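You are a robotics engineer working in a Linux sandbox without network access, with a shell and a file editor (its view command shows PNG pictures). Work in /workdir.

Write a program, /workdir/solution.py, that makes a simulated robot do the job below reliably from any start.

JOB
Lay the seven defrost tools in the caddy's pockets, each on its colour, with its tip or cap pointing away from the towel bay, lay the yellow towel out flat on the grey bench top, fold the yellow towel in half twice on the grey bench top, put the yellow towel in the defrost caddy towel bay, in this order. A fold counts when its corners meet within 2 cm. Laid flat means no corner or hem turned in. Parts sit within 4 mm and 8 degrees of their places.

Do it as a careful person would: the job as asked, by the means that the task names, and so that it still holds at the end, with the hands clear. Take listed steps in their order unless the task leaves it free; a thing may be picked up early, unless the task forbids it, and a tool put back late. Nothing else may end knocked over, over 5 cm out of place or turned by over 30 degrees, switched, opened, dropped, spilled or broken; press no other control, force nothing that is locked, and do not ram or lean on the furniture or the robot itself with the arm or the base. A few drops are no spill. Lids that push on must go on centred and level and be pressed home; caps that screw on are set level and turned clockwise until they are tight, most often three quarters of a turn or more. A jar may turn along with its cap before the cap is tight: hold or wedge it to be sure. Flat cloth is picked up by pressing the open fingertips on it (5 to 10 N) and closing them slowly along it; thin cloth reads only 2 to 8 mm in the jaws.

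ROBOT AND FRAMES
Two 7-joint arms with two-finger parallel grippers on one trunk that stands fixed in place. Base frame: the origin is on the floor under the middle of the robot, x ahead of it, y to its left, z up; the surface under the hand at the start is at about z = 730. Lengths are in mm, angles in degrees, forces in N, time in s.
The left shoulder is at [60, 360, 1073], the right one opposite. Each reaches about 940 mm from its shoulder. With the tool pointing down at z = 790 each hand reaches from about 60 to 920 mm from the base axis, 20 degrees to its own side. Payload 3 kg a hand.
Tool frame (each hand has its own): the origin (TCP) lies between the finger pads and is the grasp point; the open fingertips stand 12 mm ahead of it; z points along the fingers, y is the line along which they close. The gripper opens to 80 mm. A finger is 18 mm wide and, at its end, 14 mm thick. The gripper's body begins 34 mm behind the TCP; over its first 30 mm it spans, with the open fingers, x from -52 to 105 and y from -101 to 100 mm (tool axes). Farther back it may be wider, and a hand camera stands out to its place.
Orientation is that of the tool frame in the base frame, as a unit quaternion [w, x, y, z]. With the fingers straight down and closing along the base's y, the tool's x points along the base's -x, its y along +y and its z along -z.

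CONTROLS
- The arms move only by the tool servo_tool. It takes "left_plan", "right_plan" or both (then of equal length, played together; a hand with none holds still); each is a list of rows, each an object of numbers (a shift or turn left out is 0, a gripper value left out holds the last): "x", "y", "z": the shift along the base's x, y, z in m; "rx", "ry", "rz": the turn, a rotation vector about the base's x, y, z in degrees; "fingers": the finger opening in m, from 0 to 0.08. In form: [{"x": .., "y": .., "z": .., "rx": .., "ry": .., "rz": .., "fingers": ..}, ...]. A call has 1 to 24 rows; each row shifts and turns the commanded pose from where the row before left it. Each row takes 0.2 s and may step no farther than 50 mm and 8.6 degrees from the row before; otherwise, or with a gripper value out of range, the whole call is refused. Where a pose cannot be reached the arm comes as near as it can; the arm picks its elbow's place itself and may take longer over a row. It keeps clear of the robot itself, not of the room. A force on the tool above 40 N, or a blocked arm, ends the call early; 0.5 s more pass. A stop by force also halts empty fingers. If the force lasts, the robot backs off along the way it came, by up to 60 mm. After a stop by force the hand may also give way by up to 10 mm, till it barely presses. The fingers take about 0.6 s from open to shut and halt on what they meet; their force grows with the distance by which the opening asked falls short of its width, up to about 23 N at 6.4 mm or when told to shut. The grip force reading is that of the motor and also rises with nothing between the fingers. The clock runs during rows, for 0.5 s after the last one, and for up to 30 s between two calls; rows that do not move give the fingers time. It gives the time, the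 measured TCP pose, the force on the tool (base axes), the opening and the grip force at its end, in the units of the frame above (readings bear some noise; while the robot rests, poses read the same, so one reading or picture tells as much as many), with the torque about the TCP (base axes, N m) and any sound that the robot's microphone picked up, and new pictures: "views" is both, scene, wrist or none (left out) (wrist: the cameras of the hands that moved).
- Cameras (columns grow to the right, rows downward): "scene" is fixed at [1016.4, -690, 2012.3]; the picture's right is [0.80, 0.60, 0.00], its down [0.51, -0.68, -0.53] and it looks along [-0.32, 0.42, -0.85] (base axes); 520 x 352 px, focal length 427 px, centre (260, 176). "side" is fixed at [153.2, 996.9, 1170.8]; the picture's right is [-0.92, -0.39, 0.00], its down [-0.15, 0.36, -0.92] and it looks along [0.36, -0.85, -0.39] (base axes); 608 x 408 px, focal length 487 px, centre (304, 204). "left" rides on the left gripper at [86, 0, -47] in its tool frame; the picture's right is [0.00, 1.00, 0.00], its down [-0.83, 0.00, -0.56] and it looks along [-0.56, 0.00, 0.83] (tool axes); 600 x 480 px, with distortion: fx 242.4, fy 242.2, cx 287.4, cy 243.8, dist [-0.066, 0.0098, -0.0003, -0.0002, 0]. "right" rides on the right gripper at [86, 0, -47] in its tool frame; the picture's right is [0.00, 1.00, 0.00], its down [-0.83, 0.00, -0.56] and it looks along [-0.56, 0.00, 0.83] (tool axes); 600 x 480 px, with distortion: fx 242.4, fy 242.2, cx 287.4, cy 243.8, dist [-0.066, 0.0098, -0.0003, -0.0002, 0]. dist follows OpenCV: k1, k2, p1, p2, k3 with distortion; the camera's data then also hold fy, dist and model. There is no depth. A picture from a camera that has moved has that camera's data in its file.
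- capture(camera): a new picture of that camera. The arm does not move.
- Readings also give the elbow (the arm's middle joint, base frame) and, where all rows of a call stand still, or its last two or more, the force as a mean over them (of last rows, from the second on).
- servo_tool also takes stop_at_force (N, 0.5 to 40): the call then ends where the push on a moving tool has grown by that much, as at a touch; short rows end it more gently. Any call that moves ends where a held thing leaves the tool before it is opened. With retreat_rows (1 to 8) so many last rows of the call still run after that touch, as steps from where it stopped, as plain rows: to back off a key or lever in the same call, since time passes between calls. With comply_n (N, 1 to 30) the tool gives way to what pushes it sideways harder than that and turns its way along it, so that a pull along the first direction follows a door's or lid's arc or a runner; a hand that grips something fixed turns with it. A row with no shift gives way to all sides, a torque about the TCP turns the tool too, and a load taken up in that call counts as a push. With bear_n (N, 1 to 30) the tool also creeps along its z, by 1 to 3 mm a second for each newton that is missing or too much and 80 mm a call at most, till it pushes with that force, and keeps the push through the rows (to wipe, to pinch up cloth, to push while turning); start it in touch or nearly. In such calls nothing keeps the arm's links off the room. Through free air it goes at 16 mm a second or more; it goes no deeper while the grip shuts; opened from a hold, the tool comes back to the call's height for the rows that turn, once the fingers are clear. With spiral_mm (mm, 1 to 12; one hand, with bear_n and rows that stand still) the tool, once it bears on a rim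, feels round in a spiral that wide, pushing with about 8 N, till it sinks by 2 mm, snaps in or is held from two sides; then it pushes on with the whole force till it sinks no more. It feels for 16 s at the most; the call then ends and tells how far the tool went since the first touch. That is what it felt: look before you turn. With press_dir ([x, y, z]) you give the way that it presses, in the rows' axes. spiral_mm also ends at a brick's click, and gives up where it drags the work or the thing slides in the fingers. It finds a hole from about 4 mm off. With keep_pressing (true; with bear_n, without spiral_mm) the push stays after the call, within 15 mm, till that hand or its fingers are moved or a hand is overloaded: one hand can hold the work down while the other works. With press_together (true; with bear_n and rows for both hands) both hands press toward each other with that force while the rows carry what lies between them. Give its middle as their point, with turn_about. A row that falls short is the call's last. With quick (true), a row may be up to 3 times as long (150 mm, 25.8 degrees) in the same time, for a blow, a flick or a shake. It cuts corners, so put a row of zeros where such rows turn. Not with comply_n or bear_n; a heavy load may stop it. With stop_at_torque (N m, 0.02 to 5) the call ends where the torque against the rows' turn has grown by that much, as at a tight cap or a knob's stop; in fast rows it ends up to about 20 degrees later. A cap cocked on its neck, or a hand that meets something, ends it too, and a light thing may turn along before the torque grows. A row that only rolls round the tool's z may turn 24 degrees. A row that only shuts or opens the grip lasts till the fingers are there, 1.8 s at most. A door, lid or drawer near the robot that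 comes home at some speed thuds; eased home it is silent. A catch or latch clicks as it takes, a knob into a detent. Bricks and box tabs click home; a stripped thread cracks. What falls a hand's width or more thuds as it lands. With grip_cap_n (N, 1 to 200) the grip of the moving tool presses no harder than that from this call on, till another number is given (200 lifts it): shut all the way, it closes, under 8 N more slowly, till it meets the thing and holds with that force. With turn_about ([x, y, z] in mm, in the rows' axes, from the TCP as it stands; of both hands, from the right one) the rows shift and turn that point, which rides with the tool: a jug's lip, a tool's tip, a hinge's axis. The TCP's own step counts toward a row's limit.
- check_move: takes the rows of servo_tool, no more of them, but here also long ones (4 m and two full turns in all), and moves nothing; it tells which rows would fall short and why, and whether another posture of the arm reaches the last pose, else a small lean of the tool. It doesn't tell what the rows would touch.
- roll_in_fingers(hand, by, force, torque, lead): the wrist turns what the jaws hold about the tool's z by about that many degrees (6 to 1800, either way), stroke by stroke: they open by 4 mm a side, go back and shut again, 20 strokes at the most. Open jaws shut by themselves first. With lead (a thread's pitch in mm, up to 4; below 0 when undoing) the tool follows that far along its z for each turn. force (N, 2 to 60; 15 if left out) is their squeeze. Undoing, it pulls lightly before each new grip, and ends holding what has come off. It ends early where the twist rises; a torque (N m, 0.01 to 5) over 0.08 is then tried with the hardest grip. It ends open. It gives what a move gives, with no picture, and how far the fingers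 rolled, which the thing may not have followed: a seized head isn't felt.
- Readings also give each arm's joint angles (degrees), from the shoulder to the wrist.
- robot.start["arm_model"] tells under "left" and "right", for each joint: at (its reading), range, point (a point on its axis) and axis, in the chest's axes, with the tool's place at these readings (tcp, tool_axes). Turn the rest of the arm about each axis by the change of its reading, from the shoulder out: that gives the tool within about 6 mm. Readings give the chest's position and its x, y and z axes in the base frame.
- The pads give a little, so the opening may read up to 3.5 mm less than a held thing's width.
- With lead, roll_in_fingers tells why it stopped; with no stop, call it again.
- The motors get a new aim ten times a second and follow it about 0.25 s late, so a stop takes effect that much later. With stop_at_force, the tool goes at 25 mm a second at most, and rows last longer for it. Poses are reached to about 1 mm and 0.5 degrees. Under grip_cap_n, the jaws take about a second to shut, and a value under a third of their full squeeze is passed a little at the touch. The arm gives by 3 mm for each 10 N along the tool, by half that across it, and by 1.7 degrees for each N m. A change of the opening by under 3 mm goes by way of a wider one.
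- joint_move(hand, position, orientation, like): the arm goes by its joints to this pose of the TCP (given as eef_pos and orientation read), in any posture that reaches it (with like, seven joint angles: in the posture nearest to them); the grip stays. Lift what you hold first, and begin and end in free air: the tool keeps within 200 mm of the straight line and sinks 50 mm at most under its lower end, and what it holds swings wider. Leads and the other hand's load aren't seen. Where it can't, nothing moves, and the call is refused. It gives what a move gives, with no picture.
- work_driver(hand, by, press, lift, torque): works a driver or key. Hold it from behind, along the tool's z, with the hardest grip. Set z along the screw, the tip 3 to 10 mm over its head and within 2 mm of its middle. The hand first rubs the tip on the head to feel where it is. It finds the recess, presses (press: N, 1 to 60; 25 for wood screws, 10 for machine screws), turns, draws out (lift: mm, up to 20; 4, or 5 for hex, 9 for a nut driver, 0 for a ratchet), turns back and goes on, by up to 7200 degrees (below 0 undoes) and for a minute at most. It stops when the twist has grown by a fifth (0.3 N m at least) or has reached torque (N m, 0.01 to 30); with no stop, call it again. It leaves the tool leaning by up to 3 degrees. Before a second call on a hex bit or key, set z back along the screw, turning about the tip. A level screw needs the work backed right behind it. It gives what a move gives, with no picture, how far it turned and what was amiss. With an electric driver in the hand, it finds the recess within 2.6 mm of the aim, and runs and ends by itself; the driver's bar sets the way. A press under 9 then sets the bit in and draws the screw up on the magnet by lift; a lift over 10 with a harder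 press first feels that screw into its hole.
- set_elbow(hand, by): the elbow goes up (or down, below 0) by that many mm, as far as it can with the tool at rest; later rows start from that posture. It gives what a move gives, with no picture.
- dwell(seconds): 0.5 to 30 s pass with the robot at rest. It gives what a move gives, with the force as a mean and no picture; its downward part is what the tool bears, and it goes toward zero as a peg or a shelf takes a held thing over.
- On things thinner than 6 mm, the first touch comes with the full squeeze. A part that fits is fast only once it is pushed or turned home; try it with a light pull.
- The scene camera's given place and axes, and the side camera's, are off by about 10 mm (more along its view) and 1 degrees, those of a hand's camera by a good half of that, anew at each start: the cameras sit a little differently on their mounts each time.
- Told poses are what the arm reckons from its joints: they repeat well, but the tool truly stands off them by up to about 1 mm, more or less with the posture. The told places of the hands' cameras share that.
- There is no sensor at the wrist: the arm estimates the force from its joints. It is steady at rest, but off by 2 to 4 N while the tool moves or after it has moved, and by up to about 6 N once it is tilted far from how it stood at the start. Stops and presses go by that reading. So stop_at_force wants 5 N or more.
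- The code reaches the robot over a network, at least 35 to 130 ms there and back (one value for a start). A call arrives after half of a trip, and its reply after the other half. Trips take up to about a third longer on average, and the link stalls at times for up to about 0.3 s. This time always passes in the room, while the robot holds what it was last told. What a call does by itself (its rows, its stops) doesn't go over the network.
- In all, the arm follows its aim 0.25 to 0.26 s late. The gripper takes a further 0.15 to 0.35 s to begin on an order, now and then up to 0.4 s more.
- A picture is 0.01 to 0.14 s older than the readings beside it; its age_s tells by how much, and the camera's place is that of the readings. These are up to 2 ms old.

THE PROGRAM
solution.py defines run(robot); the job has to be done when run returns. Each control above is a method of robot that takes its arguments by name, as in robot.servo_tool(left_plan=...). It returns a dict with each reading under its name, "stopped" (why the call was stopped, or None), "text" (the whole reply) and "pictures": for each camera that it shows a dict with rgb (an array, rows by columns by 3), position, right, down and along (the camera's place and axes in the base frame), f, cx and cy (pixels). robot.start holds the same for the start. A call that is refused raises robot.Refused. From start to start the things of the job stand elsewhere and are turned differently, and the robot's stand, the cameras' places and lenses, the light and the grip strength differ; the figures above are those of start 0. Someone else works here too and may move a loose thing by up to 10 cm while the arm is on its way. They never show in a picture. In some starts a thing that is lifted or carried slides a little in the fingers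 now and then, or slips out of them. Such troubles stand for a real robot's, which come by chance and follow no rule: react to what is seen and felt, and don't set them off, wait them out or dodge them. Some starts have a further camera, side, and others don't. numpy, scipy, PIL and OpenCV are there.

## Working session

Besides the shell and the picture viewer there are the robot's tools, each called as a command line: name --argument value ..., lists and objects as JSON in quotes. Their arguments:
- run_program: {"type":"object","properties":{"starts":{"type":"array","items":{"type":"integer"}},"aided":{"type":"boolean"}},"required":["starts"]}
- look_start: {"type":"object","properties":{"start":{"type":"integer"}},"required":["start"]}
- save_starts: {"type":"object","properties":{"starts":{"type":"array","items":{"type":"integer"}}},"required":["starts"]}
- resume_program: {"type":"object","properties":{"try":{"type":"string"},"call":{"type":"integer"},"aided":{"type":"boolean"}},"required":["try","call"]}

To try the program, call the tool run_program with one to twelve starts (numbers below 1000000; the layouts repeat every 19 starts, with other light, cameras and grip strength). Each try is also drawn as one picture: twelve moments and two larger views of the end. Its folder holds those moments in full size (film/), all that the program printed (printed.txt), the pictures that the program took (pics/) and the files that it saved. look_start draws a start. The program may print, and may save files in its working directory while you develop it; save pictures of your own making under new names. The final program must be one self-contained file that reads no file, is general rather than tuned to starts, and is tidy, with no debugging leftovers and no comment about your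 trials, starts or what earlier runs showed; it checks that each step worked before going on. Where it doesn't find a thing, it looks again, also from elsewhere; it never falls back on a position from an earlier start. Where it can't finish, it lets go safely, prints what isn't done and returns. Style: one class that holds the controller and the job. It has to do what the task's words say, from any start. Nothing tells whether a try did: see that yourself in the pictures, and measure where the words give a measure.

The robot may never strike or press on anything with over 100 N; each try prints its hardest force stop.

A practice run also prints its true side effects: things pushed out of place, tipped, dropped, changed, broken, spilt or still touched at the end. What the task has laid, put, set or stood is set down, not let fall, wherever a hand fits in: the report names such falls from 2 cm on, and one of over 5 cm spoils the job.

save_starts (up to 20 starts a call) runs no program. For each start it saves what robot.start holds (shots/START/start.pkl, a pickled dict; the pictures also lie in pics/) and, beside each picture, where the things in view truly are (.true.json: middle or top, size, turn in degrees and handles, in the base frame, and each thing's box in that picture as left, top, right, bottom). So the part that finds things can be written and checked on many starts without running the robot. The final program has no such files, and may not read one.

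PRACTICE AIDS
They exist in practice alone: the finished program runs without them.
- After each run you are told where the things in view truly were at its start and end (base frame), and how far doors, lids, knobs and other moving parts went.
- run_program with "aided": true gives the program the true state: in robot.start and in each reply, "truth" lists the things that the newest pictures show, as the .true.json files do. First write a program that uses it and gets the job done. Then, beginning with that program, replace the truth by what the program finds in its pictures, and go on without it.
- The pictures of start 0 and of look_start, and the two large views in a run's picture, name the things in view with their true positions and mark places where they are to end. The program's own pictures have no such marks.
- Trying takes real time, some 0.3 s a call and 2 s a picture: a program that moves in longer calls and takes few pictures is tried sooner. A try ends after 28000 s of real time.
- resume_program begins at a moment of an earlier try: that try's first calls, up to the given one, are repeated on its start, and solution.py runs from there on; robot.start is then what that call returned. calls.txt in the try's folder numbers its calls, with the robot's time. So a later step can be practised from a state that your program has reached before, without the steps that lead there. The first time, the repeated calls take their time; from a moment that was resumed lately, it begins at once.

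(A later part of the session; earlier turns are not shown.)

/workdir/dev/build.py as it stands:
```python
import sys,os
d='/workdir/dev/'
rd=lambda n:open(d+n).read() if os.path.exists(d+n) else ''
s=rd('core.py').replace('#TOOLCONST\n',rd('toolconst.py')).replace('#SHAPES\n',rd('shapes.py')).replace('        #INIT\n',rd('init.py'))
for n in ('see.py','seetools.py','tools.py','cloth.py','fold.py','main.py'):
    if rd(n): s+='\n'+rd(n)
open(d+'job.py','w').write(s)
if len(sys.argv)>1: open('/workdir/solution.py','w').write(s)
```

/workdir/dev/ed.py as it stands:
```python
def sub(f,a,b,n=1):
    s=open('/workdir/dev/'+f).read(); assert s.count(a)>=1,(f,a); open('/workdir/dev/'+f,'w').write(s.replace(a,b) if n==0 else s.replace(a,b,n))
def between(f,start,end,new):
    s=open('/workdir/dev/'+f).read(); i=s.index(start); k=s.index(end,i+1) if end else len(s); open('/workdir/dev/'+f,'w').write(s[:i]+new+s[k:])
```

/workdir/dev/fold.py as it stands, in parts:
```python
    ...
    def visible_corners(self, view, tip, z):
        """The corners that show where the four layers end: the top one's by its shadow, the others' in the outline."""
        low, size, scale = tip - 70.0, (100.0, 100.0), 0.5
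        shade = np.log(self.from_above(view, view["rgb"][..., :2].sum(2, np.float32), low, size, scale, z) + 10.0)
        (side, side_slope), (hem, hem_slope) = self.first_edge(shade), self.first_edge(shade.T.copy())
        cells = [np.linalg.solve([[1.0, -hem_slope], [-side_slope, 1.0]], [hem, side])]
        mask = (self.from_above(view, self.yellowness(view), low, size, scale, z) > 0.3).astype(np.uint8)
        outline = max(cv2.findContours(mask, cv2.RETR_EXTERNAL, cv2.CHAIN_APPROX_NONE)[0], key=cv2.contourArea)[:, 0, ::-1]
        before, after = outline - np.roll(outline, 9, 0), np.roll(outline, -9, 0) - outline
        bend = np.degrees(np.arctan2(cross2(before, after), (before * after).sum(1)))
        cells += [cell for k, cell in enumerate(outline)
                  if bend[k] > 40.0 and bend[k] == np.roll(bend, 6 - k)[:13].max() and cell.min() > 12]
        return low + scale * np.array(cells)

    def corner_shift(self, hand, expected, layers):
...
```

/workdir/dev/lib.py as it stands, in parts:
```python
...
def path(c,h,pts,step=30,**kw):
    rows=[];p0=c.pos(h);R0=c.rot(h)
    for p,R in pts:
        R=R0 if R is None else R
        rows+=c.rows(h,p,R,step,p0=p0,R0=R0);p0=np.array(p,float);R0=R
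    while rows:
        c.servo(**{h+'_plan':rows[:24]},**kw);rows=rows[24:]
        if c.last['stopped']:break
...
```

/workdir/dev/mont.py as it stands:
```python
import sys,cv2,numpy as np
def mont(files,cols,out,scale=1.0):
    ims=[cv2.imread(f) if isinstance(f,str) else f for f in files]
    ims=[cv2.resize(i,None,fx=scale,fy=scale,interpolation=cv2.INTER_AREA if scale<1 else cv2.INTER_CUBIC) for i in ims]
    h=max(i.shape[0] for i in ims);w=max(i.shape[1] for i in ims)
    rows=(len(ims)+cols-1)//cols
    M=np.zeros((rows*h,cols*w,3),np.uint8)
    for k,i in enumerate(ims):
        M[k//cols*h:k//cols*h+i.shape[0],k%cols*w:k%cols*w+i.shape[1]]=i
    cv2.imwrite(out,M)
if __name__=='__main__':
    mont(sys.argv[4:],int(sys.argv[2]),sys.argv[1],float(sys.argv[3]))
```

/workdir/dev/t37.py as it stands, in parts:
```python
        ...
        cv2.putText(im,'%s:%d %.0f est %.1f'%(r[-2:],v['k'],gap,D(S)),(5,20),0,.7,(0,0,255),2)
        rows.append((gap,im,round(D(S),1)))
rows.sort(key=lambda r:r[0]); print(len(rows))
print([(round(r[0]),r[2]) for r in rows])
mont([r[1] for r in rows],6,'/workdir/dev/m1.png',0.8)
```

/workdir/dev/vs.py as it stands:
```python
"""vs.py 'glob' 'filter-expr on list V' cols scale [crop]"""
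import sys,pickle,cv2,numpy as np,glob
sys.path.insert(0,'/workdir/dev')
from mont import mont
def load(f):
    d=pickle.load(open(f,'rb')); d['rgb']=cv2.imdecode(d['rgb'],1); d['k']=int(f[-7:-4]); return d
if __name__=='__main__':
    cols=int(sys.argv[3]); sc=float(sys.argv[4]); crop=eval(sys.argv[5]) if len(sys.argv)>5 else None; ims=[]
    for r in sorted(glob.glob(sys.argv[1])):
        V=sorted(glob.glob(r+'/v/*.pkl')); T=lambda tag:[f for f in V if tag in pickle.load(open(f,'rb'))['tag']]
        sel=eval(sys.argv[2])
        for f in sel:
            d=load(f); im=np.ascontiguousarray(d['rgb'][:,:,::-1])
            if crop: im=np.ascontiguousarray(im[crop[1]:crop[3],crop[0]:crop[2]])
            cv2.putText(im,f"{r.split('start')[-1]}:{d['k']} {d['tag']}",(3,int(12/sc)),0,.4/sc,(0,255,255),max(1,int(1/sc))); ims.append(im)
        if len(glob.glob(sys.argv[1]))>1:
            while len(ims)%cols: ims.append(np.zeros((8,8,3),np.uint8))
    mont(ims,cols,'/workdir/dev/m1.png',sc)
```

```bash
cd /workdir; for r in runs/052_* runs/042_*; do echo -n "${r: -2}: "; grep -E 'step |FLAT|PACKED|With the|While' $r/log.txt | sed -E 's/.*step ([a-z]{2})[a-z]* 0?\.?([0-9.]+).*/\1\2/; s/.*r([0-9]+)\] FLAT.*/FLAT(\1)/; s/.*r([0-9]+)\] PACKED.*/| (\1)/; s/With the towel: (.{12}).*/X[\1]/; s/While.*/!/' | tr '\n' ' '; echo; done; python3 dev/vs.py 'runs/052_start9[3-6]' "[f for f in T('flat') if f>T('cornerbay')[0]][:4]" 4 0.6
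```

```text
88: dr19 dr44 di54 ea55 he79 FLAT(571) | (824) dr34 dr44 di51 ea51 he77 FLAT(1291) | (1541) dr21 dr27 di53 ea52 he77 FLAT(2129) | (2388) 
89: dr18 dr45 di54 ea53 he80 FLAT(569) | (818) dr23 dr25 dr57 dr42 di34 dr54 di33 dr49 di50 ea56 he98 FLAT(1837) | (2095) 
90: dr19 dr35 dr36 di41 dr52 di53 ! dr50 di48 ea53 di96 ea54 he78 FLAT(1159) X[the towel do] dr26 dr45 dr42 dr37 dr40 dr41 di48 ea53 he95 he96 FLAT(2355) | (2571) 
91: dr15 dr45 dr48 di55 dr59 di55 ea55 he97 FLAT(829) | (1106) dr20 dr27 dr33 di43 ea57 he97 FLAT(1787) | (2079) 
92: dr20 dr43 dr35 dr43 di55 ea55 he98 FLAT(703) | (968) dr38 dr40 ! dr32 di53 ea55 he79 FLAT(1536) | (1797) dr23 dr24 dr32 dr54 di45 dr31 di56 ! dr51 
93: dr14 dr37 di52 ! dr49 di47 ea54 he97 FLAT(704) | (981) dr30 dr37 di53 ea53 he73 FLAT(1602) | (1879) 
94: dr18 dr46 di45 ea52 he86 FLAT(582) | (829) dr21 dr30 dr35 dr43 di39 ea54 he94 FLAT(1558) X[the corners ] dr20 dr30 dr34 dr33 di55 dr60 di43 
95: dr14 dr46 dr39 dr42 di54 ea53 he93 FLAT(668) | (1031) dr25 dr26 dr44 di43 ea41 di54 dr38 di48 ea54 he96 FLAT(2037) | (2414) 
96: dr15 dr37 dr57 di43 ea55 he93 FLAT(585) | (925) dr23 dr32 dr43 di52 ea55 he95 FLAT(1582) | (1853) 
97: dr19 dr42 di58 ea51 he94 FLAT(545) | (825) dr21 dr41 di49 ea46 dr45 di52 ea52 dr70 di47 ea49 di84 ea53 he95 FLAT(1945) | (2245) 
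98: dr18 dr31 di52 ! dr47 dr38 di50 ea55 dr98 di51 ! dr47 di50 ea55 dr98 di53 ea53 he83 FLAT(1407) X[stopped in r] dr19 dr23 dr22 dr27 dr48 dr42 dr46 dr42 di45 dr56 
99: dr21 dr30 dr42 dr45 di54 ea57 he80 FLAT(653) | (909) dr22 dr26 dr42 dr48 di42 dr40 di49 ea52 dr91 di50 ea57 he96 FLAT(1961) | (2281) 
76: dr16 dr42 ! dr32 dr45 di52 ea54 he81 FLAT(1020) dr26 dr54 ea53 dr49 dr46 di48 ea49 di44 dr37 dr44 di65 
77: dr15 dr37 dr42 dr46 di49 ! dr46 di47 ea54 di96 ea54 he97 FLAT(1593) dr24 di47 ea54 he95 FLAT(2246) 
78: dr19 dr44 di52 ea53 he97 FLAT(870) dr25 dr30 di52 ea55 he97 FLAT(2107) dr22 dr22 
79: dr17 dr35 di38 dr41 di49 ea53 he75 he96 he97 di96 ea55 he96 FLAT(1664) dr27 dr24 dr22 dr22 ! dr22 dr40 di49 dr40 di41 
80: dr20 dr25 dr36 dr49 di47 ea54 he95 FLAT(1120) dr26 dr21 dr23 dr22 dr42 dr28 dr44 dr34 di51 ea52 ! he76 FLAT(2518) 
81: dr20 dr44 di60 ea52 he77 FLAT(798) dr24 dr45 di53 ea51 he96 FLAT(2008) dr23 dr26 dr39 
82: dr19 dr35 di55 ea52 he96 FLAT(706) dr20 dr26 dr44 dr35 di53 ea53 he98 FLAT(2093) 
83: dr19 di40 ea49 he95 FLAT(600) dr26 dr26 dr24 dr26 dr42 di37 ea53 he85 FLAT(1913) dr24 dr28 di46 
84: dr19 dr39 dr46 di53 ! dr47 di49 ea55 he97 FLAT(1228) dr29 di48 ea54 di93 ea53 he89 FLAT(2414) 
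85: dr15 dr48 dr45 dr34 di43 ea49 he68 FLAT(1084) dr27 dr24 dr38 di43 ea54 he96 FLAT(2351) 
86: dr17 dr38 di53 ea53 he82 FLAT(772) dr26 dr25 dr47 di54 ea50 he69 FLAT(2052) dr24 dr32 dr52 
87: dr18 dr44 di54 ea53 dr79 di49 ea46 dr35 di48 ea56 dr97 di55 ea53 he81 FLAT(1785) dr24 dr31 di44 ea53 he98 FLAT(2529) 
```

View /workdir/dev/m1.png

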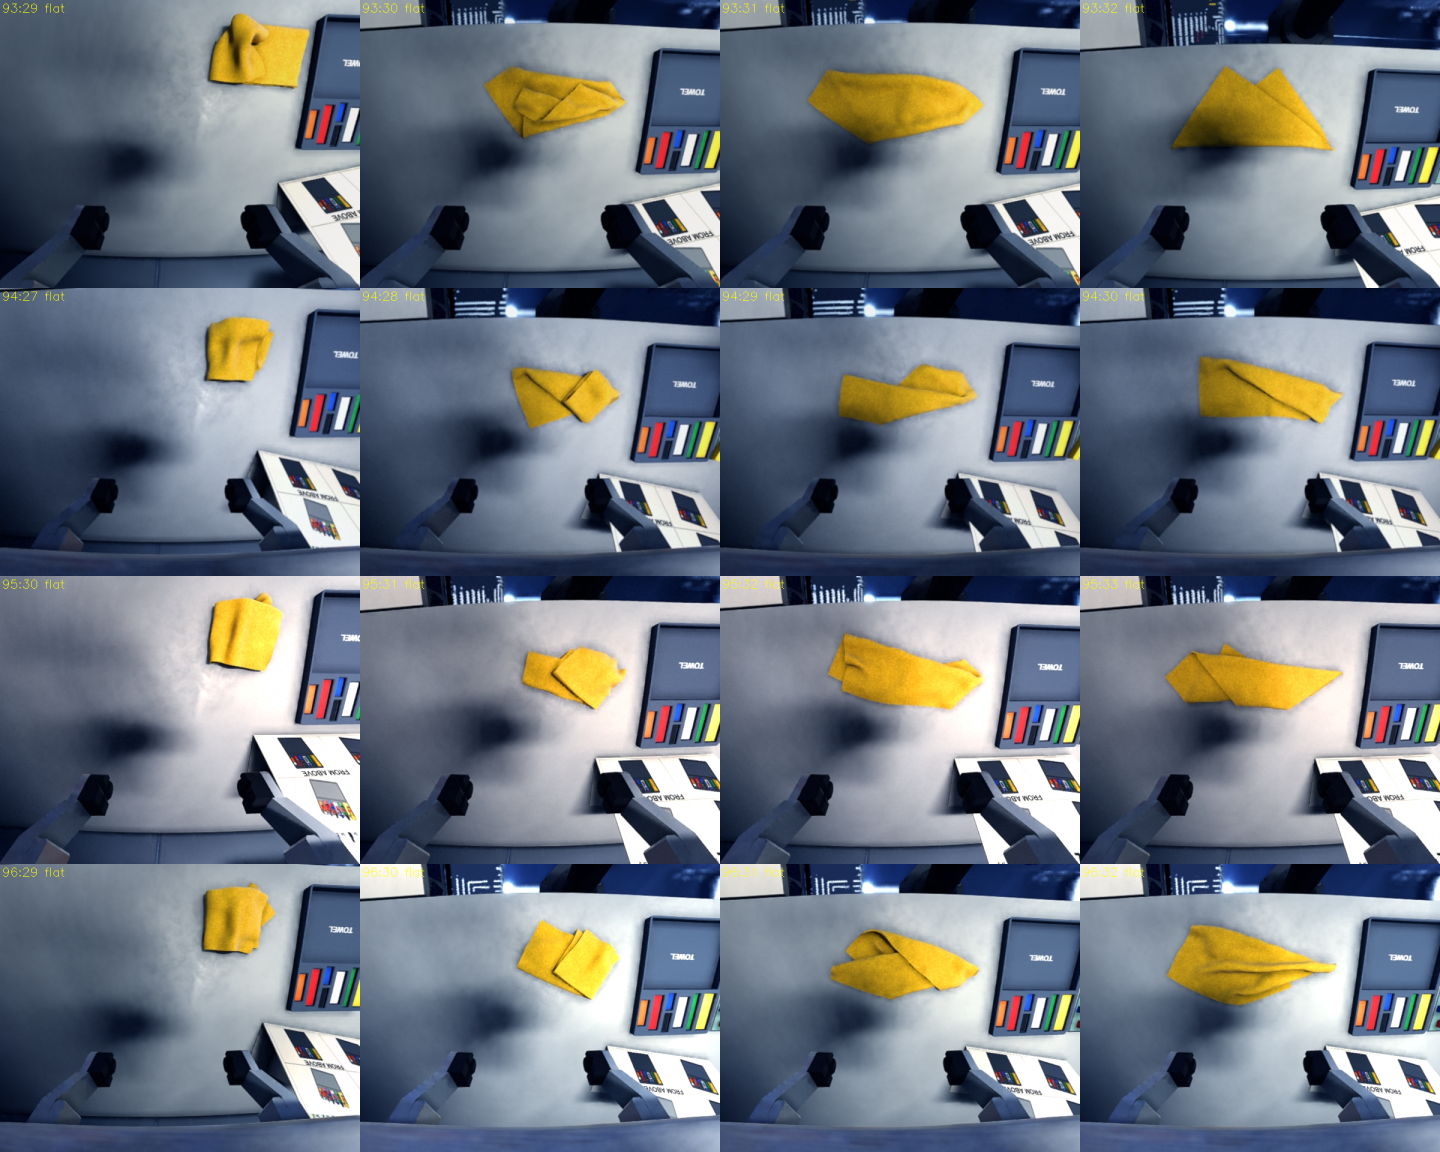

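```bash
cd /workdir; python3 - <<'E'
import sys; sys.path.insert(0,'dev')
from ed import *
sub('fold.py','''        cells += [cell for k, cell in enumerate(outline)
                  if bend[k] > 40.0 and bend[k] == np.roll(bend, 6 - k)[:13].max() and cell.min() > 12]
        return low + scale * np.array(cells)
''','''        near = outline.min(1) > 60
        cells += [outline[k] for k in np.flatnonzero(near & (bend > 40.0)) if bend[k] == np.roll(bend, 6 - k)[:13].max()]
        cells.append((outline[outline[:, 1] > 40, 0].max(initial=0) - 6, cells[0][1]))
        return low + scale * np.array(cells)
''')
E
python3 dev/build.py; sed -i 's/round(D(S),1)/float(round(D(S),1))/' dev/t37.py; python3 dev/t37.py 052 cornerbay;  python3 dev/t37.py 052 corner;  python3 dev/t37.py 042 corner
```

```text
22
[(13, 5.5), (13, 13.0), (13, 11.5), (14, 11.0), (15, 11.1), (15, 18.3), (16, 5.6), (16, 5.8), (17, 16.5), (17, 15.6), (17, 14.6), (17, 10.0), (18, 15.3), (18, 16.9), (21, 17.0), (21, 16.9), (22, 21.8), (23, 27.4), (26, 10.7), (27, 19.2), (34, 17.8), (51, 47.0)]
24
[(8, 5.5), (8, 3.0), (9, 3.3), (9, 3.8), (10, 7.1), (12, 2.0), (12, 6.2), (12, 2.9), (12, 6.5), (13, 6.2), (13, 10.5), (13, 10.1), (14, 7.7), (15, 8.9), (15, 5.1), (16, 38.1), (17, 10.8), (18, 18.1), (18, 15.6), (18, 19.2), (19, 20.9), (19, 18.0), (22, 1.4), (23, 21.9)]
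77
[(7, 3.1), (8, 18.6), (10, 0.0), (10, 8.5), (10, 10.6), (10, 3.1), (10, 14.1), (11, 3.7), (11, 8.1), (12, 7.4), (12, 6.4), (13, 8.5), (13, 4.4), (13, 1.9), (14, 9.2), (15, 14.9), (15, 14.4), (15, 2.8), (16, 16.4), (16, 20.3), (17, 17.9), (18, 18.2), (18, 13.5), (21, 24.0), (22, 20.8), (22, 25.8), (24, 15.8), (24, 21.5), (24, 21.6), (26, 34.0), (28, 18.4), (28, 17.7), (28, 19.9), (29, 12.0), (29, 0.0), (29, 0.0), (29, 24.6), (30, 6.2), (30, 29.3), (31, 29.7), (31, 15.0), (32, 37.7), (33, 15.1), (34, 14.5), (34, 35.0), (34, 29.3), (36, 30.4), (36, 0.0), (36, 28.6), (37, 19.0), (38, 35.7), (38, 14.2), (38, 29.6), (39, 3.7), (40, 0.0), (41, 41.9), (41, 15.7), (42, 21.6), (42, 42.9), (43, 6.1), (48, 16.4), (48, 0.0), (48, 18.6), (48, 41.8), (48, 59.2), (52, 24.9), (52, 23.7), (53, 43.4), (53, 17.8), (53, 16.7), (53, 23.4), (54, 47.3), (54, 51.5), (57, 52.7), (57, 0.0), (59, 15.4), (59, 15.2)]
```

```bash
cd /workdir; sed -i 's/^mont(\[r\[1\] for r in rows\]/mont([r[1] for r in rows if len(rows)<30 or r[0]>21 and r[2]<16.5]/' dev/t37.py; python3 dev/t37.py 042 corner >/dev/null
```

```text
(no output)
```

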